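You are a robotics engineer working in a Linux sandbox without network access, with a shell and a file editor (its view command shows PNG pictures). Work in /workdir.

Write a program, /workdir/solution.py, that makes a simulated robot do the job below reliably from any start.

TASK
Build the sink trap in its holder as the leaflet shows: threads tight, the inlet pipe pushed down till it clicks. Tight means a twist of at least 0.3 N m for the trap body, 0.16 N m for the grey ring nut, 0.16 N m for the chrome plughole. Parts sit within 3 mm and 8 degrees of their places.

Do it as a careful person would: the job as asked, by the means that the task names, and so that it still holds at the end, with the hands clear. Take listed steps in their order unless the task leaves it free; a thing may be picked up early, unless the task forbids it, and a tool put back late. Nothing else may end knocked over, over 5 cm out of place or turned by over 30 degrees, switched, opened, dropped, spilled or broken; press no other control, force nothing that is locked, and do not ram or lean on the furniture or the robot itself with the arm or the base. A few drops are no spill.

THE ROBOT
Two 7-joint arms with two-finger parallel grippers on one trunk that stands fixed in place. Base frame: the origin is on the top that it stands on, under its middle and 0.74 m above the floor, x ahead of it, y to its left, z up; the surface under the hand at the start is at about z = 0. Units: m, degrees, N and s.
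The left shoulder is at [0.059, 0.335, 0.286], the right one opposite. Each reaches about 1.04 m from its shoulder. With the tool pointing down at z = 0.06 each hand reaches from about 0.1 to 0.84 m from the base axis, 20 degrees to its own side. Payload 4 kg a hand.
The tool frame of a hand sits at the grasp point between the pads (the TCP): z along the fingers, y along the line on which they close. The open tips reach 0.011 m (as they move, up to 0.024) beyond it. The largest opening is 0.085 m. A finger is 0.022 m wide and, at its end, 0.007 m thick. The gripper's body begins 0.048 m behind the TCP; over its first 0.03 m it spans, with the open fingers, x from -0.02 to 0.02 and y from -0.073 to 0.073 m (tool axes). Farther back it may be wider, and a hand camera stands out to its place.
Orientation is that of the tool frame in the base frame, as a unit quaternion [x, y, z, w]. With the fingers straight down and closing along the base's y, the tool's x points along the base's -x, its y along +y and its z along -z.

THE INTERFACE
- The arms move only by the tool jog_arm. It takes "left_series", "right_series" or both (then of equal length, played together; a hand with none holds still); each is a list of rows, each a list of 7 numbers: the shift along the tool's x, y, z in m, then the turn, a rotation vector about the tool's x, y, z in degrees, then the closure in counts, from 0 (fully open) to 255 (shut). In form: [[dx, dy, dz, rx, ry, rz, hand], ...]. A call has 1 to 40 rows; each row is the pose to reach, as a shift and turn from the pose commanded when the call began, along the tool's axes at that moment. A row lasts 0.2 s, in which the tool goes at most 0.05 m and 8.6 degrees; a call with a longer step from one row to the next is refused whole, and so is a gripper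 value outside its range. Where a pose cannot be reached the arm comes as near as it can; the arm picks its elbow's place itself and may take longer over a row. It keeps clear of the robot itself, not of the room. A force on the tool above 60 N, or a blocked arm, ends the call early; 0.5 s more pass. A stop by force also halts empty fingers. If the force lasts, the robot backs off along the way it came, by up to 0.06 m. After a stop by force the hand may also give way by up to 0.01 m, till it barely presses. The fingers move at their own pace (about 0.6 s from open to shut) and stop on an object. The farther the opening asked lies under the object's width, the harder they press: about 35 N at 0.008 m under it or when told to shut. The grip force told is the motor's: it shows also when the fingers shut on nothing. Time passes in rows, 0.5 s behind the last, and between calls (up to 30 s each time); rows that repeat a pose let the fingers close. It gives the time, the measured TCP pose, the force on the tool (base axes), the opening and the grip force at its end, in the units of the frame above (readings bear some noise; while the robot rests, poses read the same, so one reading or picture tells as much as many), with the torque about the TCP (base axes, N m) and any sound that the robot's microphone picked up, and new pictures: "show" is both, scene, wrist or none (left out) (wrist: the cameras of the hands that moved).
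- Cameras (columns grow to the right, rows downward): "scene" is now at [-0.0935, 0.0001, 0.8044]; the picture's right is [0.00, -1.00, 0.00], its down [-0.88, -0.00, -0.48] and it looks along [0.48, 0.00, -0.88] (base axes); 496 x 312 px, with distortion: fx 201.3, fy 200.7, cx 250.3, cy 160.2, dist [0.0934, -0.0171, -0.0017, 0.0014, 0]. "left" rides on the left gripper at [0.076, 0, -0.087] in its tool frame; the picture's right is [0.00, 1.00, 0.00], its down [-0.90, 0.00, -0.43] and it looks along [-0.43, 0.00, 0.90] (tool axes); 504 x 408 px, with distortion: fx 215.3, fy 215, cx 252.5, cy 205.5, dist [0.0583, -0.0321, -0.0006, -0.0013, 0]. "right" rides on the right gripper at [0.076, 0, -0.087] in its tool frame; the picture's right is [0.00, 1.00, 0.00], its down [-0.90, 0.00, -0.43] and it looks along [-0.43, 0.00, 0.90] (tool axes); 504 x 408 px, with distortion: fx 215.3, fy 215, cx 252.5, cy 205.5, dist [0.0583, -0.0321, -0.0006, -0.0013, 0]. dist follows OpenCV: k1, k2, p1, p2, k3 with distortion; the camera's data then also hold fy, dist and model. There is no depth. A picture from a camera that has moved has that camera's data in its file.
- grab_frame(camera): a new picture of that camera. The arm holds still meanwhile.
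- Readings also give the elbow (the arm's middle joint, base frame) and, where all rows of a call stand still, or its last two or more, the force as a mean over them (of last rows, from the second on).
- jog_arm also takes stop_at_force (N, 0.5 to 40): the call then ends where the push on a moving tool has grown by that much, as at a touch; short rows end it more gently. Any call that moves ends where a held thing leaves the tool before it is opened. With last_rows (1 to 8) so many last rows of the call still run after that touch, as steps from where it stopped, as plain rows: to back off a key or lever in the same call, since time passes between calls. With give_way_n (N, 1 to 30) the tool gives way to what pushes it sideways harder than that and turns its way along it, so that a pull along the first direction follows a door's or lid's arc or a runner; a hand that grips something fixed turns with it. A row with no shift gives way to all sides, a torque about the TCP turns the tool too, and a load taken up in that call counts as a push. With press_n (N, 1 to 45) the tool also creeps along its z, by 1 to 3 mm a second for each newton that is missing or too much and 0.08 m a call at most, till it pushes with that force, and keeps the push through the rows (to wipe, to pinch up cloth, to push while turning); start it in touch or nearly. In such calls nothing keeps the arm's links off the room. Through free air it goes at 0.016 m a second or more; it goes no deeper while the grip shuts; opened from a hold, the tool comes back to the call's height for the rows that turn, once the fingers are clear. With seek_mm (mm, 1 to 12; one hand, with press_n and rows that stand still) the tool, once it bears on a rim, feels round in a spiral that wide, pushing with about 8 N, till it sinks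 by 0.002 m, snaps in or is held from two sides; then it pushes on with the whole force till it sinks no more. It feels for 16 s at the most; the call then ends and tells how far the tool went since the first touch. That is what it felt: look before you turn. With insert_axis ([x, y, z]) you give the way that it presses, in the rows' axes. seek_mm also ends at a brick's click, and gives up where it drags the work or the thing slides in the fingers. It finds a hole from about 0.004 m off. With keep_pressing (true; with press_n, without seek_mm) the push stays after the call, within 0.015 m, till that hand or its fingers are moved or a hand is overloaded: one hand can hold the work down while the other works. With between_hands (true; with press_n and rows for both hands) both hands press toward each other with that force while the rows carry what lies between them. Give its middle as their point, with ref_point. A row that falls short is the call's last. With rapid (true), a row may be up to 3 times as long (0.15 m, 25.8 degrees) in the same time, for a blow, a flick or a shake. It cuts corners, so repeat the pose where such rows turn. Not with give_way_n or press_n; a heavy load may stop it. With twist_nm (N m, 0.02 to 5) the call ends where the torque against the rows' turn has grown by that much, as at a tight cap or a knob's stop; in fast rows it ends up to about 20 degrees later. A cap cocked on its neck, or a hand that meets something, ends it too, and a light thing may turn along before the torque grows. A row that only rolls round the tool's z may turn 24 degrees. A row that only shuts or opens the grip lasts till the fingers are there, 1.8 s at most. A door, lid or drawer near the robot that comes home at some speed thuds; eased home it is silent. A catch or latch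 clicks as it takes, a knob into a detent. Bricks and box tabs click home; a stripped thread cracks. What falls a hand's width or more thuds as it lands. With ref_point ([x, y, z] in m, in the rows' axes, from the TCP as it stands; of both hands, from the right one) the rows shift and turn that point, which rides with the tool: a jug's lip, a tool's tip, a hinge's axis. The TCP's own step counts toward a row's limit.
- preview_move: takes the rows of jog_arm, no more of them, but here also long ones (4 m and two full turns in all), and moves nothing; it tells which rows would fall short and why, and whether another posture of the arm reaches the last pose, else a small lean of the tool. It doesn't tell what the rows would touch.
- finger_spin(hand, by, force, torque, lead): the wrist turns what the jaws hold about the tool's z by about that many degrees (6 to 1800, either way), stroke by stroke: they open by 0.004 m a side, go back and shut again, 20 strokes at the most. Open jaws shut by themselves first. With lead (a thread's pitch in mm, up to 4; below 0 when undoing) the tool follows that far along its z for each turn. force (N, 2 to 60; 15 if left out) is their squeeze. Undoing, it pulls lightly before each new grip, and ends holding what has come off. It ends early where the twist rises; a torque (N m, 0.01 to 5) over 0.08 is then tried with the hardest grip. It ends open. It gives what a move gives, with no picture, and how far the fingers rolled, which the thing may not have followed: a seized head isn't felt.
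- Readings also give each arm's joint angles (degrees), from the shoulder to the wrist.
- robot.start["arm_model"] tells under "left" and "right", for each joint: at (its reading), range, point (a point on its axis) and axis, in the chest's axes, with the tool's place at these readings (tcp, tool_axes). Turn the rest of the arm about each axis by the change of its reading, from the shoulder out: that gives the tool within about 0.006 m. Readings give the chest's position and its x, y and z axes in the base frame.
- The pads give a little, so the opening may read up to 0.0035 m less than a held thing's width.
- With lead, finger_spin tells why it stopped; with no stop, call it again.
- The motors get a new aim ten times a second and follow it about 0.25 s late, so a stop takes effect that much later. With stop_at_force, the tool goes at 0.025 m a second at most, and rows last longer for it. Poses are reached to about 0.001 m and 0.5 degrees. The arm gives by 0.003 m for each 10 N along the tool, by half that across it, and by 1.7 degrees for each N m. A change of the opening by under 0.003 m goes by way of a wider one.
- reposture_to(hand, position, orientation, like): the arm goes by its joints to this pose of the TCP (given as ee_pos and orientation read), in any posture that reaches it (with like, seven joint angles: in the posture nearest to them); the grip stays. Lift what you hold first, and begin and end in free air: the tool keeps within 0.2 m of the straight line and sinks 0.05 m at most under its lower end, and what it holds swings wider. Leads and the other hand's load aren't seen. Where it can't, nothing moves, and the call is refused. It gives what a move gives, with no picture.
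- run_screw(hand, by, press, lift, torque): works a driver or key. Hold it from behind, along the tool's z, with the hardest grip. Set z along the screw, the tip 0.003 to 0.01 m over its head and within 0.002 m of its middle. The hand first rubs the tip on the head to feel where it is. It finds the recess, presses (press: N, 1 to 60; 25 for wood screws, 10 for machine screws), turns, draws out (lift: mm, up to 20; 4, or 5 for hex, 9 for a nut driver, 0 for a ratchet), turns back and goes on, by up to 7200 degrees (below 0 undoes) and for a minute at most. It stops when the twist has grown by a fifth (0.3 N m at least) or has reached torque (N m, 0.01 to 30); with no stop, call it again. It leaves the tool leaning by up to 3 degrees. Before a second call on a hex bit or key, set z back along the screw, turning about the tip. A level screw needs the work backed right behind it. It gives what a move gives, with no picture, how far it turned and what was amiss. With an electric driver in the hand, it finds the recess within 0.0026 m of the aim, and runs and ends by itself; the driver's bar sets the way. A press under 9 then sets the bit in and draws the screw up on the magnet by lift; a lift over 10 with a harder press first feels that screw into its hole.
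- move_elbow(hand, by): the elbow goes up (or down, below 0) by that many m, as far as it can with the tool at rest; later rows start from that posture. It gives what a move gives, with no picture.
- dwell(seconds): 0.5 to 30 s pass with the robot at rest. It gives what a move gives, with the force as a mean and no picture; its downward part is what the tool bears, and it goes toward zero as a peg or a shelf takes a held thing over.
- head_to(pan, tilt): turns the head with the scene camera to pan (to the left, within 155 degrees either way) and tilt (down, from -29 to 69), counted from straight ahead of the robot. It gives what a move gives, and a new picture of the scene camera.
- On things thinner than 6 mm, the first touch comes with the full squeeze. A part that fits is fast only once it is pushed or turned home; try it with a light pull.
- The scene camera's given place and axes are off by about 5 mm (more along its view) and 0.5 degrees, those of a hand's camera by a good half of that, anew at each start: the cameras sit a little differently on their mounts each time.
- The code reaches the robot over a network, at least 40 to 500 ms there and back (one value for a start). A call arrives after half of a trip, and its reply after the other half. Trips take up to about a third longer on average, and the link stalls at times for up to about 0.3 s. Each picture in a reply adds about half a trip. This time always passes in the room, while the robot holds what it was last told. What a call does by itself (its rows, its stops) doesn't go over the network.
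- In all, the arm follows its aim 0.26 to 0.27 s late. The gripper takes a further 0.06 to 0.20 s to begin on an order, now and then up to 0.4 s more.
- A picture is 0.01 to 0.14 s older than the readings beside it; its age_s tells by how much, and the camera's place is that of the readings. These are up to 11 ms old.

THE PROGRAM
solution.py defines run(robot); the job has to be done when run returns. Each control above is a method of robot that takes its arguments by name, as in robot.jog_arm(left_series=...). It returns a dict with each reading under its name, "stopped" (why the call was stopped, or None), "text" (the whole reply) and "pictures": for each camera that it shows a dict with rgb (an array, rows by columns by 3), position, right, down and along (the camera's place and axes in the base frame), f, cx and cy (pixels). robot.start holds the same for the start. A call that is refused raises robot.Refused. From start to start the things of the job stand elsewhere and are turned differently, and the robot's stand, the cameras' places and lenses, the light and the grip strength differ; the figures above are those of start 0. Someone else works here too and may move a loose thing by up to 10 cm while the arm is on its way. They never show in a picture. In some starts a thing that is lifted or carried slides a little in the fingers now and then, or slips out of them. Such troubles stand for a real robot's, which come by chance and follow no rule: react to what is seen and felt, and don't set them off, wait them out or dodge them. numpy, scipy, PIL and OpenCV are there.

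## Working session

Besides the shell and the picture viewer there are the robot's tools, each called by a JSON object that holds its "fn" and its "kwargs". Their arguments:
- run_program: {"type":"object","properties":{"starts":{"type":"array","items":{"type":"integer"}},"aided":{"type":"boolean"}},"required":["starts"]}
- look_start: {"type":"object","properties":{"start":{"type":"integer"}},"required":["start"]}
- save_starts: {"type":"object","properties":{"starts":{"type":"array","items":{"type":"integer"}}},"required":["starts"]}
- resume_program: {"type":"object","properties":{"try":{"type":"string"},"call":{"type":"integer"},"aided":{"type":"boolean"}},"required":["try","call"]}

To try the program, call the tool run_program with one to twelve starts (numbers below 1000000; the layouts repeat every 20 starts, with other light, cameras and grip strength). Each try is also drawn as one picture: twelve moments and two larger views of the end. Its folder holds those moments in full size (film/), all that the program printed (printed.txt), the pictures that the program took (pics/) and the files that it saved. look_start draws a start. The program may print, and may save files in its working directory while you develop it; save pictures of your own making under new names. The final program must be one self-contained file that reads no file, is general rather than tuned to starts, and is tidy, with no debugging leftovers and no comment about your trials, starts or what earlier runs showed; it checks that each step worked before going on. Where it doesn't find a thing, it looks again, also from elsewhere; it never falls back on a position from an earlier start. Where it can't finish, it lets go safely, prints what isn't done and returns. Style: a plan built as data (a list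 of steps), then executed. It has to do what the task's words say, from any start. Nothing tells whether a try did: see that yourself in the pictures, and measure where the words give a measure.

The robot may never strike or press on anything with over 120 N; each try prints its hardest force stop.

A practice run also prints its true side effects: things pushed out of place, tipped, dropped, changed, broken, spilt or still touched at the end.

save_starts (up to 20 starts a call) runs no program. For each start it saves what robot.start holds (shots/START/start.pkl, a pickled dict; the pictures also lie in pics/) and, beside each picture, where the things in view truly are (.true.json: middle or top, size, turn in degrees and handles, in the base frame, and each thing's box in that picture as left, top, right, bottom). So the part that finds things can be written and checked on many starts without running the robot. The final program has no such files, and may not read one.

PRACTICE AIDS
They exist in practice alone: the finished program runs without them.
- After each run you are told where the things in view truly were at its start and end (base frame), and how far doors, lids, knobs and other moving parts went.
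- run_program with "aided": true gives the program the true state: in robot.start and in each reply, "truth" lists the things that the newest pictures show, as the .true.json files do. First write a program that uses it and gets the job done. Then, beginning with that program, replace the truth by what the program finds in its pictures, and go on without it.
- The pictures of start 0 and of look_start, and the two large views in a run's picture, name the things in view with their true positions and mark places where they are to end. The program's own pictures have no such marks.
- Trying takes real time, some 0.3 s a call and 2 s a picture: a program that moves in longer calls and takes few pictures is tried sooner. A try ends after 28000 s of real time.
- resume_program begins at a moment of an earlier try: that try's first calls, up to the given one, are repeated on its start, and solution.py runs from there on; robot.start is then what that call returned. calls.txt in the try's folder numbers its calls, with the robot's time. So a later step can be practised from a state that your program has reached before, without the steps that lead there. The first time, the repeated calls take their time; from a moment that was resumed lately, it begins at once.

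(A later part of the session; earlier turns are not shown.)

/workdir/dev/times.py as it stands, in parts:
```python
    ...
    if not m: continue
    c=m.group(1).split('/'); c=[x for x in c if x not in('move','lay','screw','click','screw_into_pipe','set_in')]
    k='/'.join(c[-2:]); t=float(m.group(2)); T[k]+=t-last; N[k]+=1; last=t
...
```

View /workdir/runs/029_start20/film.png

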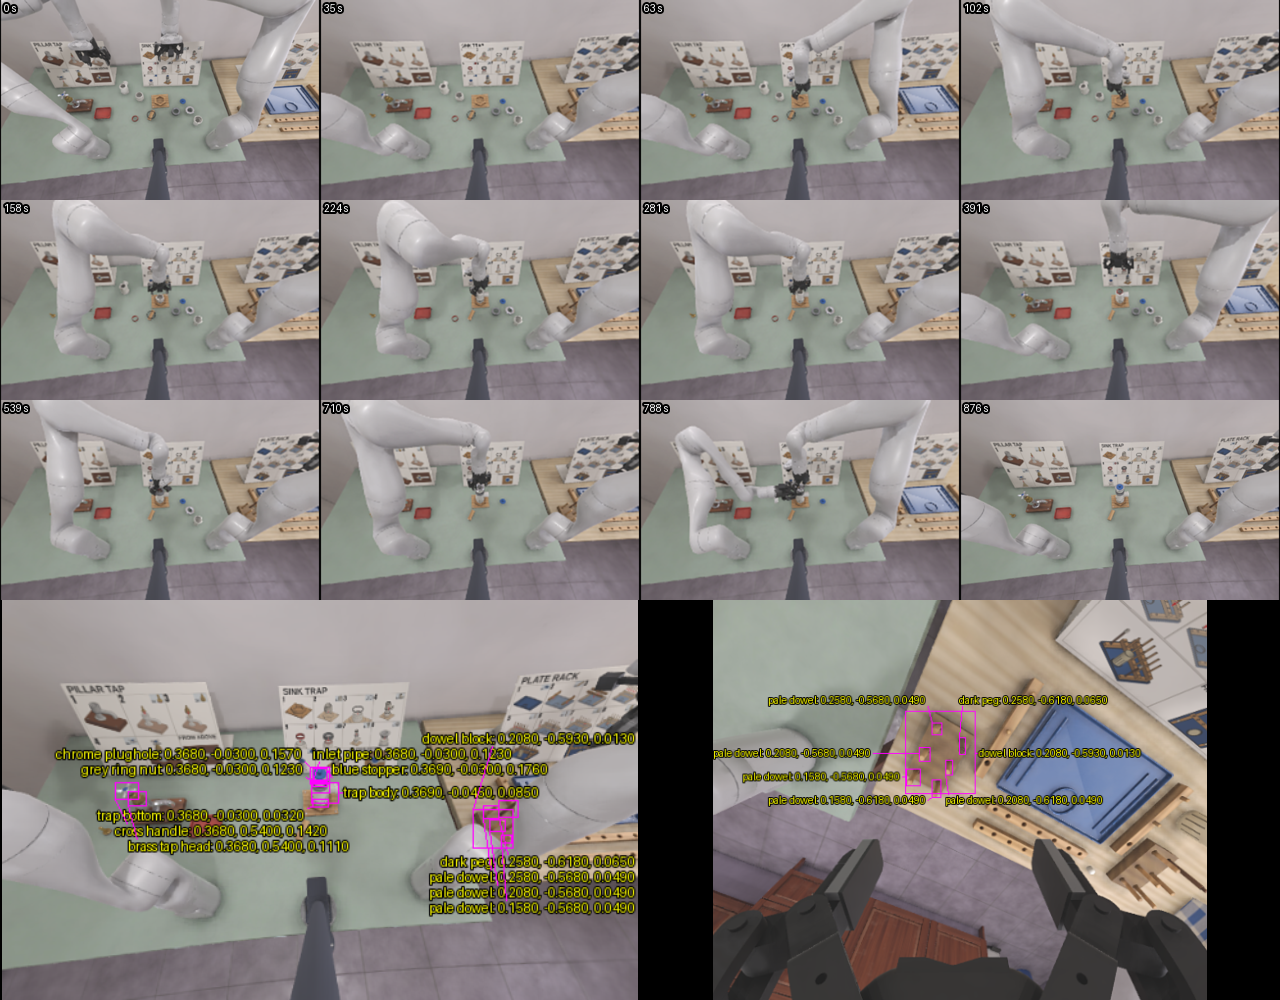

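```bash
cd /workdir; sed -E 's/ J\[[^]]*\]//' runs/029_start20/log.txt | awk 'NR>=385' | cut -c1-210 | sed 's/screw_into_pipe/SIP/' | head -130
```

```text
319 click/set_in/put_aside/release/set_fingers l t572.0 p[0.198, -0.084, 0.079] y60.1 z[ 7.3 12.6] F[0.9, 0.7, -0.2] T[-0.03, 0.01, -0.01] g0.0634/0.2 
320 click/set_in/pick/approach/travel/rise/move l t574.9 p[0.1982, -0.085, 0.2981] y60.2 z[ 7.4 12.7] F[-0.1, 1.4, 0.3] T[-0.04, 0.01, 0.02] g0.0634/0.1 
321 click/set_in/pick/approach/travel/move l t576.9 p[0.2004, -0.08, 0.3006] y110.0 z[-0.3  0. ] F[1.0, -0.3, 0.5] T[-0.02, -0.01, 0.03] g0.0634/0.0 
322 click/set_in/pick/approach/can_reach every row is in reach
323 click/set_in/pick/approach/move l t579.6 p[0.2003, -0.0796, 0.1142] y110.0 z[0.1 0.2] F[-0.5, -0.2, 0.1] T[0.0, 0.01, -0.01] g0.0695/0.0 
324 click/set_in/pick/approach/set_fingers l t580.5 p[0.2004, -0.0796, 0.1141] y110.0 z[0.1 0.2] F[-0.5, -0.5, 0.1] T[-0.01, 0.03, -0.05] g0.0695/0.1 
325 click/set_in/pick/sight/look PIC 51
326 click/set_in/pick/settle/move l t581.5 p[0.2016, -0.0797, 0.1139] y110.0 z[0.1 0.2] F[0.8, 0.7, 0.3] T[0.0, 0.01, -0.03] g0.0695/0.1 
327 click/set_in/pick/settle/move l t582.4 p[0.2003, -0.0797, 0.1147] y110.0 z[0.1 0.2] F[0.6, 0.2, -0.5] T[-0.02, -0.01, 0.02] g0.0695/0.1 
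328 click/set_in/pick/move l t584.6 p[0.2007, -0.0799, 0.081] y110.0 z[0.1 0.2] F[-0.3, 0.5, -0.8] T[-0.02, 0.03, 0.0] g0.0695/0.0 
329 click/set_in/pick/sight/look PIC 52
330 click/set_in/pick/settle/move l t585.6 p[0.2005, -0.0805, 0.0798] y110.0 z[0.1 0.2] F[-0.4, 0.0, 0.8] T[-0.02, 0.01, 0.02] g0.0695/0.1 
331 click/set_in/pick/set_fingers l t587.2 p[0.2006, -0.0805, 0.08] y110.0 z[ 0.2 -0.4] F[0.5, 0.1, 0.0] T[-0.02, -0.03, 0.02] g0.0487/33.8 
332 click/set_in/pick/look PIC 53
333 click/set_in/carry l t591.3 p[0.3694, -0.0302, 0.2195] y130.1 z[ 0.2 -0.2] F[-0.2, -0.2, -1.1] T[-0.04, -0.01, 0.05] g0.0487/33.0 
334 click/set_in/settle/move l t592.1 p[0.3693, -0.0304, 0.2202] y130.1 z[ 0.2 -0.2] F[0.1, 0.0, 0.4] T[-0.02, -0.01, 0.0] g0.0487/33.3 
335 click/set_in/look_at_fingers/look PIC 54
##    inhand inlet pipe [ 0.2 -0.2  0. ] [-0.1 -0.4  0. ] 0.86
336 click/set_in/settle/move l t593.2 p[0.3698, -0.0307, 0.2154] y130.1 z[ 0.2 -0.2] F[0.5, 0.2, -0.1] T[0.0, 0.03, 0.0] g0.0487/33.6 
337 click/set_in/seat/lower/move l t598.2 p[0.3698, -0.0302, 0.1898] y130.1 z[ 0.2 -0.2] F[0.8, 0.9, -0.1] T[0.0, -0.01, -0.01] g0.0487/33.1 
338 click/set_in/seat/lower/move l t603.1 p[0.3697, -0.0306, 0.1676] y130.1 z[ 0.2 -0.2] F[-0.4, -1.0, 1.1] T[0.05, 0.05, -0.02] g0.0487/33.6 stopped in row 21 (left hand): the force on the tool changed by as m
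##    seat inlet pipe 3 0.0011 [-0.4 -1.   1.1]
339 click l t604.5 p[0.3695, -0.031, 0.1667] y130.1 z[ 0.2 -0.2] F[-1.2, -0.3, 3.4] T[0.05, 0.07, -0.01] g0.0487/33.4 heard: snap
##    click ['snap'] 0.08670396902134546
340 click/finish/release/set_fingers l t606.2 p[0.3694, -0.0308, 0.1667] y130.1 z[ 0.2 -0.2] F[-0.4, -0.4, -0.4] T[0.0, 0.02, -0.01] g0.0626/0.1 
341 click/finish/inspect/rise/move l t607.2 p[0.3702, -0.0304, 0.2018] y130.1 z[ 0.2 -0.2] F[0.1, 0.1, -0.1] T[-0.01, 0.02, 0.0] g0.0626/0.1 
342 click/finish/inspect/move l t609.2 p[0.3683, -0.0297, 0.2036] y80.2 z[ 0.3 -0.4] F[0.4, -1.4, -0.5] T[0.0, 0.02, 0.0] g0.0852/0.0 
343 click/finish/inspect/set_fingers l t610.1 p[0.3682, -0.03, 0.2037] y80.3 z[ 0.3 -0.4] F[-0.5, 0.0, -0.8] T[-0.02, 0.01, 0.01] g0.0852/0.1 
344 click/finish/inspect/look PIC 55
345 click/finish/inspect/move l t613.7 p[0.3684, -0.0306, 0.2037] y-179.5 z[-0.2 -0.3] F[-0.2, -0.2, 0.6] T[0.02, 0.01, 0.03] g0.0852/0.0 
346 click/finish/inspect/set_fingers l t614.5 p[0.3684, -0.0306, 0.2035] y-179.8 z[-0.2 -0.3] F[0.4, -1.7, -0.8] T[-0.02, -0.03, -0.02] g0.0852/0.1 
347 click/finish/inspect/look PIC 56
##    built inlet pipe [0.001  0.0009 0.0871] 1.4 -0.0 0.82
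## done: push in the inlet pipe till it clicks
348 SIP/set_in/pick/approach/travel/rise/move l t616.2 p[0.3657, -0.0292, 0.2985] y-179.8 z[-0.1  0.2] F[0.6, -0.4, 0.1] T[0.03, 0.01, 0.02] g0.0852/0.0 
349 SIP/set_in/pick/approach/travel/move l t619.6 p[0.2702, -0.227, 0.3027] y79.8 z[0.  0.3] F[-0.3, 0.4, 0.2] T[-0.01, 0.01, -0.03] g0.0852/0.1 
350 SIP/set_in/pick/approach/can_reach every row is in reach
351 SIP/set_in/pick/approach/move l t621.8 p[0.2691, -0.229, 0.0659] y79.9 z[0. 0.] F[-0.4, -0.3, 0.1] T[0.02, -0.05, 0.01] g0.0784/0.1 
352 SIP/set_in/pick/approach/set_fingers l t622.6 p[0.2689, -0.2285, 0.0658] y79.9 z[-0.  -0.2] F[0.1, -0.2, 0.0] T[-0.03, -0.04, 0.0] g0.0784/0.1 
353 SIP/set_in/pick/sight/look PIC 57
354 SIP/set_in/pick/settle/move l t623.6 p[0.2681, -0.2247, 0.0657] y79.9 z[-0.  -0.2] F[0.4, 0.2, 0.2] T[0.01, -0.01, 0.04] g0.0784/0.0 
355 SIP/set_in/pick/move l t625.7 p[0.2686, -0.2244, 0.0342] y79.9 z[-0.2  0. ] F[0.0, 0.5, 0.1] T[-0.03, -0.02, 0.0] g0.0784/0.0 
356 SIP/set_in/pick/sight/look PIC 58
357 SIP/set_in/pick/settle/move l t626.7 p[0.27, -0.2247, 0.0357] y79.9 z[-0.  -0.2] F[1.1, -0.1, -0.3] T[-0.03, -0.01, -0.01] g0.0784/0.0 
358 SIP/set_in/pick/settle/move l t627.5 p[0.2671, -0.2258, 0.0357] y79.9 z[-0.  -0.2] F[0.5, 0.3, 0.1] T[0.01, 0.03, -0.01] g0.0784/0.1 
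359 SIP/set_in/pick/settle/move l t628.4 p[0.2674, -0.2258, 0.0344] y79.9 z[0. 0.] F[0.5, 0.1, 0.2] T[-0.04, 0.0, 0.02] g0.0784/0.1 
360 SIP/set_in/pick/set_fingers l t630.0 p[0.2685, -0.2258, 0.0346] y79.9 z[-0.2  0. ] F[-1.1, 0.8, -0.2] T[0.01, 0.03, -0.05] g0.0585/38.6 
361 SIP/set_in/pick/look PIC 59
362 SIP/set_in/carry l t635.1 p[0.3676, -0.0289, 0.2017] y140.2 z[0.2 0.2] F[0.2, 0.4, -2.3] T[-0.03, -0.01, 0.0] g0.0585/38.4 
363 SIP/set_in/settle/move l t635.9 p[0.3676, -0.0292, 0.2018] y140.2 z[0.2 0.2] F[0.1, -0.1, -2.0] T[-0.02, -0.05, 0.0] g0.0585/38.6 
364 SIP/set_in/look_at_fingers/look PIC 60
##    inhand chrome plughole [-0.1 -0.2  0.1] [-0.  -0.5  0. ] 0.81
365 SIP/set_in/settle/move l t637.1 p[0.3684, -0.03, 0.1965] y140.2 z[0.1 0.1] F[0.4, 0.5, -1.7] T[0.02, 0.02, 0.03] g0.0585/38.3 
366 SIP/set_in/seat/lower/move l t640.4 p[0.3682, -0.03, 0.1851] y140.2 z[0.  0.1] F[0.0, -0.1, 0.4] T[-0.02, 0.06, 0.01] g0.0585/38.4 stopped in row 13 (left hand): the force on the tool changed by
##    seat chrome plughole 3 0.0005 [ 0.  -0.1  0.4]
367 SIP/run_down/turn l t643.6 p[0.368, -0.0298, 0.1844] y40.2 z[-0.2 -0.2] F[-1.0, 0.7, 3.3] T[0.08, 0.07, 0.03] g0.0585/38.1 
##    stroke 100 [ 0.368  -0.0298  0.1844] [-1.   0.7  3.3] [0.08 0.07 0.03] None
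368 SIP/run_down/regrip/release/set_fingers l t645.7 p[0.3679, -0.0297, 0.1844] y40.2 z[-0.1 -0. ] F[0.1, 0.3, 0.1] T[0.0, 0.0, -0.02] g0.0721/0.2 
369 SIP/run_down/regrip l t650.7 p[0.3696, -0.0297, 0.1848] y-161.5 z[-0.1 -0. ] F[-0.1, 0.2, -0.5] T[0.0, -0.02, -0.01] g0.0721/0.0 
370 SIP/run_down/regrip l t652.1 p[0.3676, -0.0296, 0.184] y-139.8 z[ 0.1 -0.1] F[-0.2, -0.2, -0.4] T[0.02, 0.02, 0.03] g0.0721/0.0 
371 SIP/run_down/regrip/set_fingers l t653.6 p[0.3679, -0.0297, 0.184] y-139.9 z[ 0.1 -0.1] F[0.2, 0.1, 1.0] T[-0.01, 0.0, -0.05] g0.0589/39.3 
372 SIP/run_down/turn l t658.9 p[0.3678, -0.0296, 0.1831] y40.0 z[ 0.  -0.1] F[0.0, -1.3, 5.3] T[0.0, 0.12, 0.02] g0.0589/40.0 
##    stroke 280 [ 0.3678 -0.0296  0.1831] [ 0.  -1.3  5.3] [0.   0.12 0.02] None
373 SIP/run_down/regrip/release/set_fingers l t660.5 p[0.3677, -0.0296, 0.1831] y40.0 z[ 0.  -0.1] F[-0.1, -0.3, -0.3] T[-0.02, 0.02, -0.01] g0.0721/0.0 
374 SIP/run_down/regrip l t665.6 p[0.3689, -0.0289, 0.1829] y-161.4 z[-0.1 -0.2] F[-0.3, 0.2, 0.4] T[-0.01, 0.02, 0.01] g0.0721/0.1 
375 SIP/run_down/regrip l t667.0 p[0.3677, -0.0307, 0.1833] y-139.9 z[ 0.  -0.1] F[-0.3, 0.7, -1.1] T[0.01, 0.0, 0.01] g0.0721/0.0 
376 SIP/run_down/regrip/set_fingers l t668.2 p[0.3677, -0.0305, 0.1834] y-139.9 z[ 0.  -0.1] F[0.0, 0.2, -0.3] T[0.0, -0.03, -0.01] g0.0588/39.6 
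377 SIP/run_down/turn l t673.5 p[0.3679, -0.0303, 0.1821] y40.2 z[-0.2  0.2] F[-0.4, 0.8, 3.8] T[0.03, 0.14, 0.01] g0.0588/39.4 
##    stroke 460 [ 0.3679 -0.0303  0.1821] [-0.4  0.8  3.8] [0.03 0.14 0.01] None
378 SIP/run_down/regrip/release/set_fingers l t674.9 p[0.3681, -0.0302, 0.1801] y40.2 z[-0.2  0.2] F[-0.9, 0.3, 0.8] T[0.01, -0.01, -0.02] g0.0722/0.0 
379 SIP/run_down/regrip l t680.0 p[0.3684, -0.0299, 0.1845] y-161.2 z[0.1 0.2] F[0.4, -0.4, -0.3] T[-0.02, 0.0, -0.03] g0.0722/0.1 
380 SIP/run_down/regrip l t681.4 p[0.368, -0.0292, 0.1823] y-139.8 z[ 0.2 -0.2] F[0.3, 0.0, 0.3] T[-0.04, 0.0, -0.01] g0.0722/0.0 
381 SIP/run_down/regrip/set_fingers l t682.8 p[0.3689, -0.0298, 0.1826] y-139.8 z[ 0.2 -0.2] F[-0.5, 0.4, 0.0] T[0.02, 0.01, 0.01] g0.0588/39.9 
382 SIP/run_down/turn l t688.1 p[0.3682, -0.0303, 0.1812] y40.5 z[-0.3 -0.1] F[-1.5, -1.4, 5.5] T[0.06, 0.14, 0.0] g0.0588/39.4 heard: pop
##    stroke 640 [ 0.3682 -0.0303  0.1812] [-1.5 -1.4  5.5] [0.06 0.14 0.  ] None
383 SIP/run_down/regrip/release/set_fingers l t690.0 p[0.368, -0.0304, 0.1813] y40.6 z[-0.2 -0.2] F[-0.7, 0.2, 0.3] T[-0.02, 0.01, 0.0] g0.0719/0.1 
384 SIP/run_down/regrip l t695.0 p[0.3684, -0.0295, 0.1807] y-154.6 z[ 0.2 -0.2] F[0.1, 0.0, 0.2] T[0.01, 0.02, 0.03] g0.0719/0.1 
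385 SIP/run_down/regrip l t696.2 p[0.3687, -0.0296, 0.1814] y-139.8 z[0.4 0.4] F[-0.2, 0.0, 0.2] T[0.0, -0.02, -0.03] g0.0719/0.1 
386 SIP/run_down/regrip/set_fingers l t697.7 p[0.3687, -0.0297, 0.1815] y-139.8 z[0.4 0.4] F[1.4, 0.0, 0.7] T[-0.07, -0.03, 0.02] g0.0588/39.7 
387 SIP/run_down/turn l t703.0 p[0.3681, -0.0299, 0.1808] y40.2 z[0.2 0.2] F[-0.8, 0.4, 4.5] T[0.02, -0.08, 0.02] g0.0588/40.4 
##    stroke 820 [ 0.3681 -0.0299  0.1808] [-0.8  0.4  4.5] [ 0.02 -0.08  0.02] None
388 SIP/run_down/regrip/release/set_fingers l t704.8 p[0.3679, -0.0297, 0.1808] y40.1 z[0.2 0.1] F[-0.1, -1.0, 0.9] T[0.01, -0.01, -0.01] g0.0721/0.0 
389 SIP/run_down/regrip l t709.9 p[0.3684, -0.0294, 0.1797] y-161.2 z[-0.2 -0.3] F[0.0, 0.4, 0.2] T[0.01, 0.0, 0.01] g0.0721/0.1 
390 SIP/run_down/regrip l t711.3 p[0.3688, -0.0306, 0.1809] y-139.5 z[-0.1  0.1] F[0.2, 0.2, 0.4] T[0.0, -0.03, 0.01] g0.0721/0.0 
391 SIP/run_down/regrip/set_fingers l t712.7 p[0.3686, -0.0302, 0.181] y-139.7 z[-0.   0.1] F[-0.2, 1.0, 0.8] T[0.07, -0.03, 0.01] g0.0588/39.7 
392 SIP/run_down/turn l t718.0 p[0.368, -0.0305, 0.1799] y40.5 z[0.2 0.2] F[0.5, -0.4, 4.3] T[0.02, 0.05, 0.03] g0.0588/39.6 
##    stroke 1000 [ 0.368  -0.0305  0.1799] [ 0.5 -0.4  4.3] [0.02 0.05 0.03] None
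393 SIP/run_down/regrip/release/set_fingers l t719.2 p[0.3681, -0.0306, 0.1779] y40.5 z[0.2 0.2] F[-0.6, -0.4, -0.6] T[-0.03, -0.02, 0.0] g0.0719/0.2 
394 SIP/run_down/regrip l t724.2 p[0.3694, -0.0296, 0.1803] y-154.7 z[-0.2 -0.1] F[0.1, 0.0, 0.7] T[0.03, 0.01, 0.01] g0.0719/0.0 
395 SIP/run_down/regrip l t725.5 p[0.3686, -0.0296, 0.1791] y-139.8 z[-0.2 -0.2] F[-0.5, 0.0, 1.2] T[-0.02, 0.03, 0.01] g0.0719/0.0 
396 SIP/run_down/regrip/set_fingers l t726.7 p[0.3688, -0.0297, 0.1794] y-139.8 z[-0.1 -0.1] F[0.7, -1.6, 1.0] T[-0.02, -0.04, 0.04] g0.059/40.1 
397 SIP/run_down/turn l t727.9 p[0.3683, -0.0303, 0.1791] y-160.3 z[-0.2  0.2] F[-0.4, 0.8, 5.8] T[0.1, 0.11, 0.05] g0.059/40.2 
##    stroke 1020 [ 0.3683 -0.0303  0.1791] [-0.4  0.8  5.8] [0.1  0.11 0.05] None
398 SIP/release/set_fingers l t729.5 p[0.368, -0.0302, 0.1791] y-160.3 z[-0.   0.1] F[0.1, -0.1, -0.1] T[-0.01, 0.02, 0.01] g0.0721/0.1 
399 SIP/use/park/travel/rise/move l t731.0 p[0.3684, -0.0276, 0.2962] y-160.3 z[0.1 0.1] F[1.2, 0.4, -0.1] T[-0.01, 0.03, -0.03] g0.0721/0.1 
400 SIP/use/park/travel/move l t736.0 p[0.3357, 0.5663, 0.3497] y158.0 z[ 0.3 -0.4] F[-0.5, 0.5, 0.2] T[-0.03, -0.06, 0.01] g0.0721/0.0 
401 SIP/use/park/travel/move l t737.4 p[0.2505, 0.6192, 0.3601] y150.1 z[ 0.3 -0.2] F[-1.0, 0.6, 0.1] T[-0.01, -0.01, -0.01] g0.0721/0.0 
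402 SIP/use/park l t739.5 p[0.2501, 0.6199, 0.3606] y150.1 z[ 0.2 -0.2] F[0.4, 0.1, 0.5] T[-0.02, 0.02, 0.04] g0.0721/0.1 
403 SIP/travel/move r t744.5 p[0.387, -0.0573, 0.3021] y-73.6 z[-0.2 -0. ] F[0.2, -0.3, 1.4] T[0.08, -0.02, -0.03] g0.0851/0.0 
404 SIP/travel/move r t745.3 p[0.3693, -0.0301, 0.3002] y-70.0 z[-0.  -0.3] F[0.8, 0.7, -0.3] T[0.0, -0.02, 0.01] g0.0851/0.1 
405 SIP/set_fingers r t746.6 p[0.3694, -0.03, 0.3003] y-70.0 z[-0.1 -0.2] F[0.3, 0.1, -0.7] T[0.03, -0.01, -0.01] g0.0718/0.1 
406 SIP/move r t748.0 p[0.3702, -0.0286, 0.1812] y-70.0 z[0.1 0.2] F[0.1, 0.8, 0.4] T[-0.05, -0.01, -0.02] g0.0726/0.1 
407 SIP/hold_pipe/travel/move l t753.0 p[0.3673, 0.057, 0.2976] y-90.5 z[ -0.6 -51.8] F[-4.9, 8.8, 1.2] T[0.11, 0.08, -0.21] g0.0732/5.3 
408 SIP/hold_pipe/move l t755.2 p[0.369, 0.0526, 0.1479] y-89.9 z[  0.1 -57.3] F[0.8, -0.1, 0.0] T[-0.01, 0.03, 0.0] g0.0699/0.2 
409 SIP/hold_pipe/settle/move l t756.0 p[0.3686, 0.0559, 0.146] y-89.9 z[  0.1 -57.3] F[0.5, -0.6, 0.1] T[-0.01, -0.01, -0.01] g0.0699/0.1 
410 SIP/hold_pipe/move l t759.9 p[0.3677, -0.0239, 0.1458] y-90.0 z[ -0.  -57.3] F[-0.3, 0.1, -0.2] T[0.02, 0.02, -0.01] g0.0699/0.0 
411 SIP/hold_pipe/set_fingers l t761.5 p[0.3678, -0.0234, 0.146] y-89.8 z[  0.2 -57.2] F[0.0, 0.8, 1.2] T[0.1, -0.04, 0.02] g0.0483/35.3 heard: snap
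412 SIP/hold_pipe l t762.7 p[0.3673, -0.0238, 0.1459] y-87.0 z[  3.  -57.2] F[0.2, 0.8, 2.8] T[0.0, 0.01, 0.07] g0.0483/35.2 
413 SIP/tighten/regrip/release/set_fingers r t763.8 p[0.3701, -0.0285, 0.1815] y-70.0 z[0.1 0.1] F[-0.8, -0.2, -0.1] T[0.0, 0.02, 0.03] g0.0719/0.0 
414 SIP/tighten/regrip r t765.0 p[0.3686, -0.0318, 0.1797] y-59.7 z[0.1 0.1] F[-0.5, 0.0, 0.4] T[-0.02, 0.01, 0.0] g0.0719/0.0 
415 SIP/tighten/regrip/set_fingers r t766.2 p[0.3684, -0.0318, 0.1799] y-59.7 z[0.1 0.1] F[-1.1, -0.7, 1.9] T[-0.01, 0.06, 0.04] g0.0584/36.6 
416 SIP/tighten/set_fingers r t767.6 p[0.3684, -0.0318, 0.1799] y-59.7 z[0.1 0.1] F[-0.4, -1.3, 0.5] T[-0.02, 0.05, 0.02] g0.0584/37.0 
##    twist 0.0 0.02
417 SIP/tighten r t769.3 p[0.3684, -0.0317, 0.1799] y-65.9 z[0. 0.] F[-0.1, -0.9, 0.3] T[-0.05, -0.03, -0.04] g0.0584/36.5 
##    twist 6.0 -0.04
418 SIP/tighten r t770.9 p[0.3682, -0.0319, 0.1798] y-71.8 z[0. 0.] F[-0.4, 0.0, 0.5] T[0.04, 0.01, 0.02] g0.0584/36.6 
##    twist 12.0 0.02
419 SIP/tighten r t772.5 p[0.3682, -0.0319, 0.1798] y-77.7 z[-0.   0.2] F[-1.9, -0.2, 3.3] T[0.02, -0.02, -0.01] g0.0584/37.1 
##    twist 18.0 -0.01
420 SIP/tighten r t774.1 p[0.3678, -0.0319, 0.1798] y-83.8 z[-0.   0.2] F[-0.7, -0.3, 0.2] T[0.01, -0.06, -0.02] g0.0584/36.8 
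##    twist 24.0 -0.02
421 SIP/tighten r t775.8 p[0.3677, -0.0319, 0.1797] y-89.7 z[-0.   0.2] F[-2.3, -0.1, -0.2] T[0.0, -0.03, 0.01] g0.0584/37.3 
##    twist 30.0 0.01
422 SIP/tighten r t777.4 p[0.3678, -0.0315, 0.1797] y-95.9 z[0. 0.] F[-0.7, -1.0, 2.3] T[-0.05, -0.05, 0.01] g0.0584/37.0 
##    twist 36.0 0.01
423 SIP/tighten r t779.0 p[0.3679, -0.0317, 0.1797] y-101.9 z[-0.1  0.1] F[-2.8, -0.3, 0.3] T[-0.01, 0.05, 0.0] g0.0584/37.4 
##    twist 42.0 0.0
424 SIP/tighten r t780.7 p[0.3677, -0.0318, 0.1796] y-107.8 z[0. 0.] F[-2.2, -1.0, -0.3] T[0.01, -0.08, -0.01] g0.0584/37.0 
##    twist 48.0 -0.01
425 SIP/tighten r t782.3 p[0.3675, -0.0316, 0.1796] y-113.7 z[-0.  -0.2] F[-0.5, -0.7, 2.1] T[-0.02, -0.03, -0.02] g0.0584/36.8 
```

```bash
cd /workdir; sed -E 's/ J\[[^]]*\]//' runs/029_start20/log.txt | awk 'NR>=515' | cut -c1-190 | sed 's/screw_into_pipe/SIP/' | grep -v "^##    twist" | head -48; echo; grep -E "twist" runs/029_start2[02]/log.txt | sed -E 's/.*twist //' | paste -sd'|' | cut -c1-2500
```

```text
426 SIP/tighten r t783.9 p[0.3678, -0.0316, 0.1796] y-120.0 z[-0.2 -0.1] F[-3.3, -0.2, 0.3] T[-0.01, -0.06, 0.01] g0.0584/37.3 
427 SIP/tighten r t785.5 p[0.3677, -0.0314, 0.1795] y-125.7 z[-0.2 -0.1] F[-3.3, -0.7, 0.6] T[0.04, -0.02, 0.02] g0.0584/36.6 
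428 SIP/tighten r t787.2 p[0.3676, -0.0314, 0.1795] y-131.8 z[-0.2 -0.1] F[-2.8, -1.4, 0.3] T[-0.01, 0.03, 0.03] g0.0584/37.0 
429 SIP/tighten/regrip/release/set_fingers r t788.4 p[0.3676, -0.0314, 0.1794] y-131.8 z[-0.2 -0.1] F[0.0, 0.3, -0.6] T[0.0, 0.0, -0.01] g0.0726/0.0 
430 SIP/tighten/regrip r t791.2 p[0.3702, -0.0299, 0.1785] y-60.1 z[0.4 0.2] F[0.4, 0.4, 0.0] T[-0.03, 0.02, 0.0] g0.0726/0.1 
431 SIP/tighten/regrip/set_fingers r t792.6 p[0.3691, -0.0305, 0.1786] y-60.1 z[ 0.3 -0. ] F[-3.0, -1.6, 2.0] T[-0.04, 0.03, 0.02] g0.0582/34.9 
432 SIP/tighten/set_fingers r t794.1 p[0.3691, -0.0305, 0.1786] y-60.1 z[ 0.3 -0. ] F[-2.3, -1.7, 0.4] T[-0.04, 0.06, 0.02] g0.0582/34.6 
433 SIP/tighten r t795.7 p[0.3693, -0.0305, 0.1786] y-66.0 z[ 0.1 -0.1] F[-4.0, -1.0, 1.7] T[-0.02, -0.03, 0.05] g0.0582/34.9 
434 SIP/tighten r t797.3 p[0.3695, -0.0303, 0.1786] y-72.2 z[0. 0.] F[-4.2, -1.7, -0.2] T[0.11, -0.1, 0.03] g0.0582/34.4 
435 SIP/tighten r t799.0 p[0.3693, -0.0306, 0.1786] y-77.9 z[0.1 0.1] F[-3.1, 0.1, 0.6] T[0.13, -0.14, 0.0] g0.0582/34.7 
436 SIP/tighten r t800.6 p[0.3689, -0.0308, 0.1785] y-84.1 z[0.2 0. ] F[-1.2, 0.1, -0.6] T[-0.02, -0.12, -0.03] g0.0582/35.0 
437 SIP/tighten r t802.2 p[0.3691, -0.0307, 0.1785] y-90.0 z[0.1 0.1] F[-3.0, -0.1, 0.1] T[-0.02, -0.03, 0.08] g0.0582/34.7 
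438 SIP/tighten r t803.8 p[0.369, -0.0307, 0.1785] y-95.7 z[ 0.2 -0. ] F[-3.0, -1.5, 0.5] T[0.0, -0.06, 0.14] g0.0582/34.6 
439 SIP/tighten r t805.5 p[0.369, -0.0307, 0.1784] y-98.2 z[ 0.2 -0. ] F[-2.9, -1.9, 0.7] T[0.0, -0.04, 0.14] g0.0582/34.5 
440 SIP/tighten r t807.1 p[0.3689, -0.0307, 0.1784] y-100.7 z[ 0.2 -0. ] F[-2.0, -0.9, -0.1] T[-0.02, -0.03, 0.17] g0.0582/34.8 
441 SIP/tighten r t808.7 p[0.3689, -0.0307, 0.1784] y-103.0 z[ 0.2 -0. ] F[-3.6, -0.6, 0.3] T[-0.1, 0.0, 0.17] g0.0582/34.8 
442 SIP/tighten r t810.4 p[0.3689, -0.0307, 0.1784] y-105.4 z[ 0.2 -0. ] F[-2.6, -1.3, -0.9] T[-0.02, 0.05, 0.22] g0.0582/34.9 
443 SIP/tighten r t812.0 p[0.3687, -0.0307, 0.1784] y-108.0 z[0.3 0. ] F[-2.5, -0.3, -0.2] T[0.05, -0.01, 0.31] g0.0582/34.5 
444 SIP/release/set_fingers r t813.2 p[0.37, -0.0307, 0.1789] y-108.6 z[0.3 0. ] F[-0.3, 0.0, -0.2] T[0.01, 0.01, 0.0] g0.0725/0.0 
445 SIP/set_fingers l t814.5 p[0.3677, -0.0238, 0.1446] y-86.8 z[  3.2 -57.2] F[-0.3, 0.3, -0.4] T[-0.02, -0.02, -0.04] g0.0708/0.0 
446 SIP/move l t815.7 p[0.3669, 0.0559, 0.1456] y-89.8 z[  0.2 -57.3] F[-0.1, -0.5, 0.2] T[0.0, 0.03, -0.02] g0.0708/0.0 
447 SIP/move l t817.4 p[0.3772, 0.0612, 0.2845] y-88.2 z[  0.8 -50.9] F[1.2, 5.3, -19.1] T[-1.94, 0.04, -0.12] g0.0699/0.0 
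448 SIP/use/park/travel/rise/move l t819.0 p[0.3692, 0.0557, 0.3167] y-89.9 z[  0.7 -52.1] F[-0.1, -0.6, 0.8] T[0.03, -0.01, 0.0] g0.0709/0.1 
449 SIP/use/park/travel/move l t824.1 p[0.2507, 0.6215, 0.3587] y149.7 z[0.2 0.3] F[-0.7, 0.3, -0.5] T[0.01, -0.01, 0.0] g0.0709/0.1 
450 SIP/use/park/rise/move l t824.9 p[0.2517, 0.6211, 0.3611] y149.9 z[0.2 0.3] F[0.0, -0.2, 0.1] T[0.05, 0.01, 0.0] g0.0709/0.0 
451 SIP/use/park l t826.4 p[0.2502, 0.6204, 0.3597] y149.9 z[ 0.2 -0.1] F[0.0, -0.4, 0.6] T[0.0, -0.01, 0.0] g0.0709/0.0 
452 SIP/finish/release/set_fingers r t827.5 p[0.3699, -0.0305, 0.1788] y-108.6 z[0.3 0. ] F[0.7, 0.2, -0.6] T[-0.04, -0.03, 0.01] g0.0725/0.0 
453 SIP/finish/inspect/rise/move r t828.5 p[0.3693, -0.0319, 0.216] y-108.6 z[0.3 0. ] F[0.2, -0.3, -0.2] T[-0.01, 0.0, -0.01] g0.0725/0.1 
454 SIP/finish/inspect/move r t830.1 p[0.3687, -0.0303, 0.2161] y-85.6 z[0.1 0.1] F[0.2, 0.0, -0.1] T[0.01, 0.01, -0.01] g0.0848/0.0 
455 SIP/finish/inspect/set_fingers r t830.9 p[0.3687, -0.0302, 0.2163] y-85.7 z[0.1 0.1] F[0.6, 0.1, -0.2] T[0.01, 0.04, -0.01] g0.0848/0.1 
456 SIP/finish/inspect/look PIC 61
457 SIP/finish/inspect/move r t834.5 p[0.3696, -0.0298, 0.2162] y174.3 z[-0.1  0.2] F[-0.1, -0.4, 0.3] T[-0.02, -0.03, 0.0] g0.0848/0.0 
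458 SIP/finish/inspect/set_fingers r t835.4 p[0.3696, -0.03, 0.2159] y174.5 z[-0.2  0.2] F[0.6, -0.4, -0.8] T[0.02, 0.01, -0.01] g0.0848/0.0 
459 SIP/finish/inspect/look PIC 62
##    built chrome plughole [ 0.0003 -0.0004  0.1439] 1.4 0.0 0.71
## done: screw in the chrome plughole
460 lay/set_in/pick/approach/travel/rise/move r t837.1 p[0.3697, -0.03, 0.3] y174.5 z[-0.1  0.3] F[0.0, 0.2, -0.9] T[-0.01, -0.01, -0.01] g0.0848/0.2 
461 lay/set_in/pick/approach/travel/move r t838.9 p[0.3476, -0.192, 0.3005] y-150.0 z[0.1 0.3] F[-0.3, -0.1, -0.1] T[-0.01, 0.02, -0.03] g0.0848/0.1 
462 lay/set_in/pick/approach/can_reach every row is in reach
463 lay/set_in/pick/approach/move r t841.1 p[0.3514, -0.1935, 0.0755] y-150.2 z[-0.3 -0.3] F[-0.2, 0.1, -0.5] T[0.01, 0.02, 0.02] g0.0339/0.1 
464 lay/set_in/pick/approach/set_fingers r t841.9 p[0.3513, -0.1935, 0.0755] y-150.2 z[-0.1 -0.4] F[0.1, 0.8, -0.4] T[0.0, 0.01, 0.0] g0.0339/0.1 
465 lay/set_in/pick/sight/look PIC 63
466 lay/set_in/pick/settle/move r t843.0 p[0.3494, -0.192, 0.0756] y-150.1 z[-0.1 -0.4] F[-0.4, 0.5, -0.7] T[-0.01, 0.02, -0.03] g0.0339/0.1 
467 lay/set_in/pick/move r t845.0 p[0.3506, -0.1923, 0.0435] y-150.2 z[-0.3  0.2] F[0.4, -0.2, 0.2] T[0.0, -0.01, -0.01] g0.0339/0.1 
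468 lay/set_in/pick/sight/look PIC 64
469 lay/set_in/pick/settle/move r t846.1 p[0.3496, -0.1922, 0.043] y-150.2 z[-0.2  0.2] F[0.6, 0.0, 0.0] T[-0.01, 0.03, 0.02] g0.0339/0.0 
470 lay/set_in/pick/set_fingers r t847.5 p[0.3495, -0.1922, 0.043] y-150.1 z[0.3 0.2] F[-1.1, 0.2, 0.0] T[0.02, 0.0, 0.0] g0.0141/33.6 
471 lay/set_in/pick/look PIC 65

0.0 0.0|6.0 0.06|12.0 0.09|18.0 0.03|24.0 0.04|30.0 0.04|36.0 0.04|42.0 0.18|44.5 0.27|47.0 0.32|49.5 0.31|52.0 0.38|54.5 0.45|57.0 0.52|0.0 0.01|6.0 0.03|12.0 0.01|18.0 0.02|24.0 0.0|30.0 -0.01|36.0 0.04|42.0 0.14|44.5 0.17|47.0 0.2|49.5 0.23|52.0 0.23|54.5 0.26|57.0 0.29|59.5 0.25|62.0 0.28|64.5 0.35|0.0 0.02|6.0 -0.04|12.0 0.02|18.0 -0.01|24.0 -0.02|30.0 0.01|36.0 0.01|42.0 0.0|48.0 -0.01|54.0 -0.02|60.0 0.01|66.0 0.02|0.0 0.02|6.0 0.05|12.0 0.03|18.0 0.0|24.0 -0.03|30.0 0.08|36.0 0.14|38.5 0.14|41.0 0.17|43.5 0.17|46.0 0.22|48.5 0.31|0.0 -0.01|6.0 0.05|12.0 0.07|18.0 0.01|24.0 0.06|30.0 0.06|36.0 0.03|42.0 0.13|44.5 0.21|47.0 0.26|49.5 0.32|52.0 0.34|54.5 0.39|57.0 0.48|59.5 0.51|0.0 0.02|6.0 0.0|12.0 0.02|18.0 0.01|24.0 0.0|30.0 0.01|36.0 0.03|42.0 0.1|44.5 0.15|47.0 0.17|49.5 0.18|52.0 0.25|54.5 0.26|57.0 0.26|59.5 0.26|62.0 0.27|64.5 0.52
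```

```bash
cd /workdir; sed -E 's/ J\[[^]]*\]//' runs/029_start20/log.txt | awk 'NR<=135' | cut -c1-150 | awk '{print $1,$2,$3,$4,$5,$6,$7,$8}' | head -135
```

```text
1 survey/park/travel/rise/move l t0.8 p[0.4598, 0.2912, 0.3006] y0.1
2 survey/park/travel/move l t5.5 p[0.2498, 0.6207, 0.3608] y150.2
3 survey/park l t11.2 p[0.2503, 0.6203, 0.3599] y150.0
4 survey/park/travel/move r t16.3 p[0.2504, -0.6195, 0.3588] y-150.3
5 survey/park/rise/move r t17.1 p[0.2506, -0.6195, 0.3597] y-150.2
6 survey/park r t19.2 p[0.2503, -0.6196, 0.3597] y-150.2
7 survey/overview/travel/move l t22.0 p[0.3201, 0.3301, 0.3193] y89.9
8 survey/overview/set_fingers l t22.9 p[0.3206, 0.3308, 0.3192] y90.2
9 survey/overview/look PIC 0    
10 survey/overview/travel/move l t25.5 p[0.3975, 0.1205, 0.3203] y90.2
11 survey/overview/set_fingers l t26.3 p[0.3974, 0.121, 0.3204] y90.2
12 survey/overview/look PIC 1    
13 survey/overview/travel/move l t28.6 p[0.2006, 0.1003, 0.3212] y89.9
14 survey/overview/set_fingers l t29.4 p[0.2013, 0.1, 0.3214] y89.8
15 survey/overview/look PIC 2    
16 survey/overview/use/park/travel/move l t35.0 p[0.2513, 0.6182, 0.3584] y149.9
17 survey/overview/use/park/rise/move l t36.6 p[0.251, 0.6193, 0.3597] y149.9
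18 survey/overview/use/park l t37.7 p[0.2496, 0.6201, 0.3594] y149.9
19 survey/overview/travel/move r t40.6 p[0.3188, -0.3286, 0.3196] y-89.6
20 survey/overview/set_fingers r t41.4 p[0.3187, -0.3291, 0.3192] y-89.8
21 survey/overview/look PIC 3    
22 survey/overview/travel/move r t44.6 p[0.4006, -0.1211, 0.3213] y-89.8
23 survey/overview/set_fingers r t45.5 p[0.4006, -0.1211, 0.3214] y-89.8
24 survey/overview/look PIC 4    
25 survey/overview/travel/move r t48.5 p[0.1989, -0.1002, 0.3212] y-89.8
26 survey/overview/set_fingers r t49.3 p[0.1989, -0.1002, 0.3212] y-89.8
27 survey/overview/look PIC 5    
28 survey/measure_holder/travel/move r t55.3 p[0.3411, 0.0174, 0.2972] y125.2
29 survey/measure_holder/move r t56.5 p[0.3408, 0.0196, 0.201] y124.8
30 survey/measure_holder/set_fingers r t57.4 p[0.3408, 0.0194, 0.2015] y124.8
31 survey/measure_holder/look PIC 6    
32 survey/measure_holder/move r t58.9 p[0.3578, -0.0088, 0.1207] y125.2
33 survey/measure_holder/set_fingers r t59.8 p[0.3577, -0.0086, 0.1205] y125.3
34 survey/measure_holder/look PIC 7    
35 survey/measure_holder/move r t63.4 p[0.3554, -0.0388, 0.1195] y-135.0
36 survey/measure_holder/set_fingers r t64.2 p[0.3554, -0.0388, 0.1195] y-135.2
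37 survey/measure_holder/look PIC 8    
38 survey/measure_holder/move r t65.9 p[0.3699, -0.0247, 0.2005] y-134.7
39 survey/measure_holder/set_fingers r t66.7 p[0.3698, -0.0247, 0.2002] y-134.7
40 survey/measure_holder/look PIC 9    
41 survey/measure_holder/move r t70.4 p[0.4098, -0.0511, 0.1996] y-34.8
42 survey/measure_holder/set_fingers r t71.2 p[0.4101, -0.0512, 0.1995] y-34.9
43 survey/measure_holder/look PIC 10    
44 survey/measure_holder/move r t72.7 p[0.3846, -0.0345, 0.1198] y-34.9
45 survey/measure_holder/set_fingers r t73.5 p[0.3849, -0.0348, 0.1205] y-34.9
46 survey/measure_holder/look PIC 11    
47 survey/measure_holder/use/park/travel/rise/move r t76.1 p[0.3843, -0.0349, 0.3004] y-34.9
48 survey/measure_holder/use/park/travel/move r t81.1 p[0.274, -0.6083, 0.3561] y-145.1
49 survey/measure_holder/use/park/travel/move r t82.0 p[0.2519, -0.6211, 0.3606] y-150.3
50 survey/measure_holder/use/park r t87.1 p[0.2506, -0.6197, 0.3597] y-150.0
51 survey/measure_holder/travel/move l t92.2 p[0.4594, 0.0914, 0.3089] y45.2
52 survey/measure_holder/travel/move l t93.5 p[0.4139, 0.0023, 0.2985] y31.0
53 survey/measure_holder/move l t94.8 p[0.4112, 0.0017, 0.2004] y31.0
54 survey/measure_holder/set_fingers l t95.6 p[0.4108, 0.0018, 0.2007] y31.1
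55 survey/measure_holder/look PIC 12    
56 survey/measure_holder/move l t97.1 p[0.3872, -0.0143, 0.1208] y31.0
57 survey/measure_holder/set_fingers l t97.9 p[0.3876, -0.014, 0.1211] y31.0
58 survey/measure_holder/look PIC 13    
59 survey/measure_holder/move l t101.6 p[0.3562, -0.0076, 0.1218] y131.1
60 survey/measure_holder/set_fingers l t102.4 p[0.3558, -0.0077, 0.1213] y131.0
61 survey/measure_holder/look PIC 14    
62 survey/measure_holder/move l t104.0 p[0.3707, -0.0242, 0.2011] y131.0
63 survey/measure_holder/set_fingers l t104.8 p[0.3705, -0.0241, 0.2005] y131.0
64 survey/measure_holder/look PIC 15    
65 survey/measure_holder/move l t108.5 p[0.3365, -0.0622, 0.1991] y-129.1
66 survey/measure_holder/set_fingers l t109.3 p[0.3367, -0.062, 0.1995] y-129.3
67 survey/measure_holder/look PIC 16    
68 survey/measure_holder/move l t110.8 p[0.3588, -0.0397, 0.1204] y-129.3
69 survey/measure_holder/set_fingers l t111.6 p[0.3587, -0.0396, 0.1203] y-129.3
70 survey/measure_holder/look PIC 17    
## done: find the holder and the parts
71 lay/set_in/pick/approach/travel/rise/move l t124.3 p[0.3565, -0.0381, 0.2988] y-129.3
72 lay/set_in/pick/approach/travel/move l t127.4 p[0.4016, 0.1147, 0.3017] y150.0
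73 lay/set_in/pick/approach/can_reach every row is in reach 
74 lay/set_in/pick/approach/move l t129.5 p[0.4027, 0.1145, 0.0884] y150.0
75 lay/set_in/pick/approach/set_fingers l t130.4 p[0.4027, 0.1147, 0.0892] y150.0
76 lay/set_in/pick/sight/look PIC 18    
77 lay/set_in/pick/settle/move l t131.5 p[0.4004, 0.1147, 0.0891] y150.0
78 lay/set_in/pick/move l t133.9 p[0.4002, 0.115, 0.0482] y150.1
79 lay/set_in/pick/sight/look PIC 19    
80 lay/set_in/pick/settle/move l t135.0 p[0.4003, 0.115, 0.0485] y150.0
81 lay/set_in/pick/set_fingers l t136.6 p[0.4003, 0.1151, 0.0476] y150.0
82 lay/set_in/pick/look PIC 20    
83 lay/set_in/carry l t140.3 p[0.3684, -0.0301, 0.0753] y124.6
84 lay/set_in/settle/move l t141.2 p[0.3683, -0.03, 0.0752] y124.6
85 lay/set_in/look_at_fingers/look PIC 21    
## inhand trap bottom [ 0.5 -0.1 -0.5]
86 lay/set_in/settle/move l t142.2 p[0.3685, -0.0287, 0.0708] y124.6
87 lay/set_in/settle/move l t143.1 p[0.3684, -0.03, 0.0703] y124.6
88 lay/set_in/seat/lower/move l t145.3 p[0.3685, -0.0295, 0.0644] y124.6
## seat trap bottom 3 0.0108 [-0.6 -0.2
89 lay/set_in/seat/lower/move l t148.5 p[0.3683, -0.0299, 0.0537] y124.6
## seat trap bottom 8 0.0001 [-1.1 1.4
90 lay/finish/release/set_fingers l t150.3 p[0.3683, -0.0299, 0.0537] y124.6
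91 lay/finish/inspect/rise/move l t151.5 p[0.3693, -0.0298, 0.1079] y124.6
92 lay/finish/inspect/move l t153.3 p[0.3681, -0.0295, 0.1087] y80.0
93 lay/finish/inspect/set_fingers l t154.2 p[0.3682, -0.0295, 0.1087] y80.3
94 lay/finish/inspect/look PIC 22    
95 lay/finish/inspect/move l t157.8 p[0.3682, -0.0288, 0.1094] y-179.8
96 lay/finish/inspect/set_fingers l t158.7 p[0.3683, -0.0289, 0.1097] y-179.9
97 lay/finish/inspect/look PIC 23    
## built trap bottom [ 0.0003 -0.0005 0.0065]
## done: set the trap bottom into the
98 lay/set_in/pick/approach/travel/rise/move l t161.6 p[0.3667, -0.0283, 0.2989] y-179.9
99 lay/set_in/pick/approach/travel/move l t164.0 p[0.2618, 0.0357, 0.3009] y150.1
100 lay/set_in/pick/approach/can_reach every row is in reach 
101 lay/set_in/pick/approach/move l t166.4 p[0.2619, 0.0372, 0.0514] y150.1
102 lay/set_in/pick/approach/set_fingers l t167.2 p[0.2618, 0.0373, 0.0517] y150.1
103 lay/set_in/pick/sight/look PIC 24    
104 lay/set_in/pick/settle/move l t168.4 p[0.2601, 0.0378, 0.0517] y150.1
105 lay/set_in/pick/move l t170.0 p[0.2603, 0.0373, 0.0282] y150.1
106 lay/set_in/pick/sight/look PIC 25    
107 lay/set_in/pick/settle/move l t171.1 p[0.2604, 0.0372, 0.0284] y150.1
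108 lay/set_in/pick/set_fingers l t172.7 p[0.2594, 0.0375, 0.0282] y150.1
109 lay/set_in/pick/look PIC 26    
110 lay/set_in/carry l t176.0 p[0.3695, -0.0298, 0.084] y129.9
111 lay/set_in/settle/move l t176.8 p[0.3681, -0.0297, 0.0851] y129.9
112 lay/set_in/look_at_fingers/look PIC 27    
## inhand black sealing ring [-0. 0.2 0.2]
113 lay/set_in/settle/move l t177.9 p[0.3676, -0.0298, 0.0793] y129.9
114 lay/set_in/seat/lower/move l t181.7 p[0.3669, -0.0297, 0.0628] y129.9
## seat black sealing ring 3 0.0006 [-0.2
115 lay/finish/release/set_fingers l t183.1 p[0.3669, -0.0296, 0.0627] y129.9
116 lay/finish/inspect/rise/move l t184.1 p[0.3665, -0.0294, 0.1114] y129.9
117 lay/finish/inspect/move l t186.2 p[0.3685, -0.0293, 0.1094] y80.3
118 lay/finish/inspect/set_fingers l t187.0 p[0.3685, -0.0294, 0.1093] y80.3
119 lay/finish/inspect/look PIC 28    
120 lay/finish/inspect/move l t190.6 p[0.3697, -0.0304, 0.1095] y-179.7
121 lay/finish/inspect/set_fingers l t191.4 p[0.3699, -0.0303, 0.1094] y-179.9
122 lay/finish/inspect/look PIC 29    
## built black sealing ring [-0.0008 -0.0005 0.0453]
## done: lay the black ring over its
## done: make room for the outlet 
123 screw/set_in/pick/approach/travel/rise/move l t193.6 p[0.3665, -0.0304, 0.3005] y-179.8
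124 screw/set_in/pick/approach/travel/move l t196.1 p[0.4773, 0.2282, 0.2986] y170.0
```

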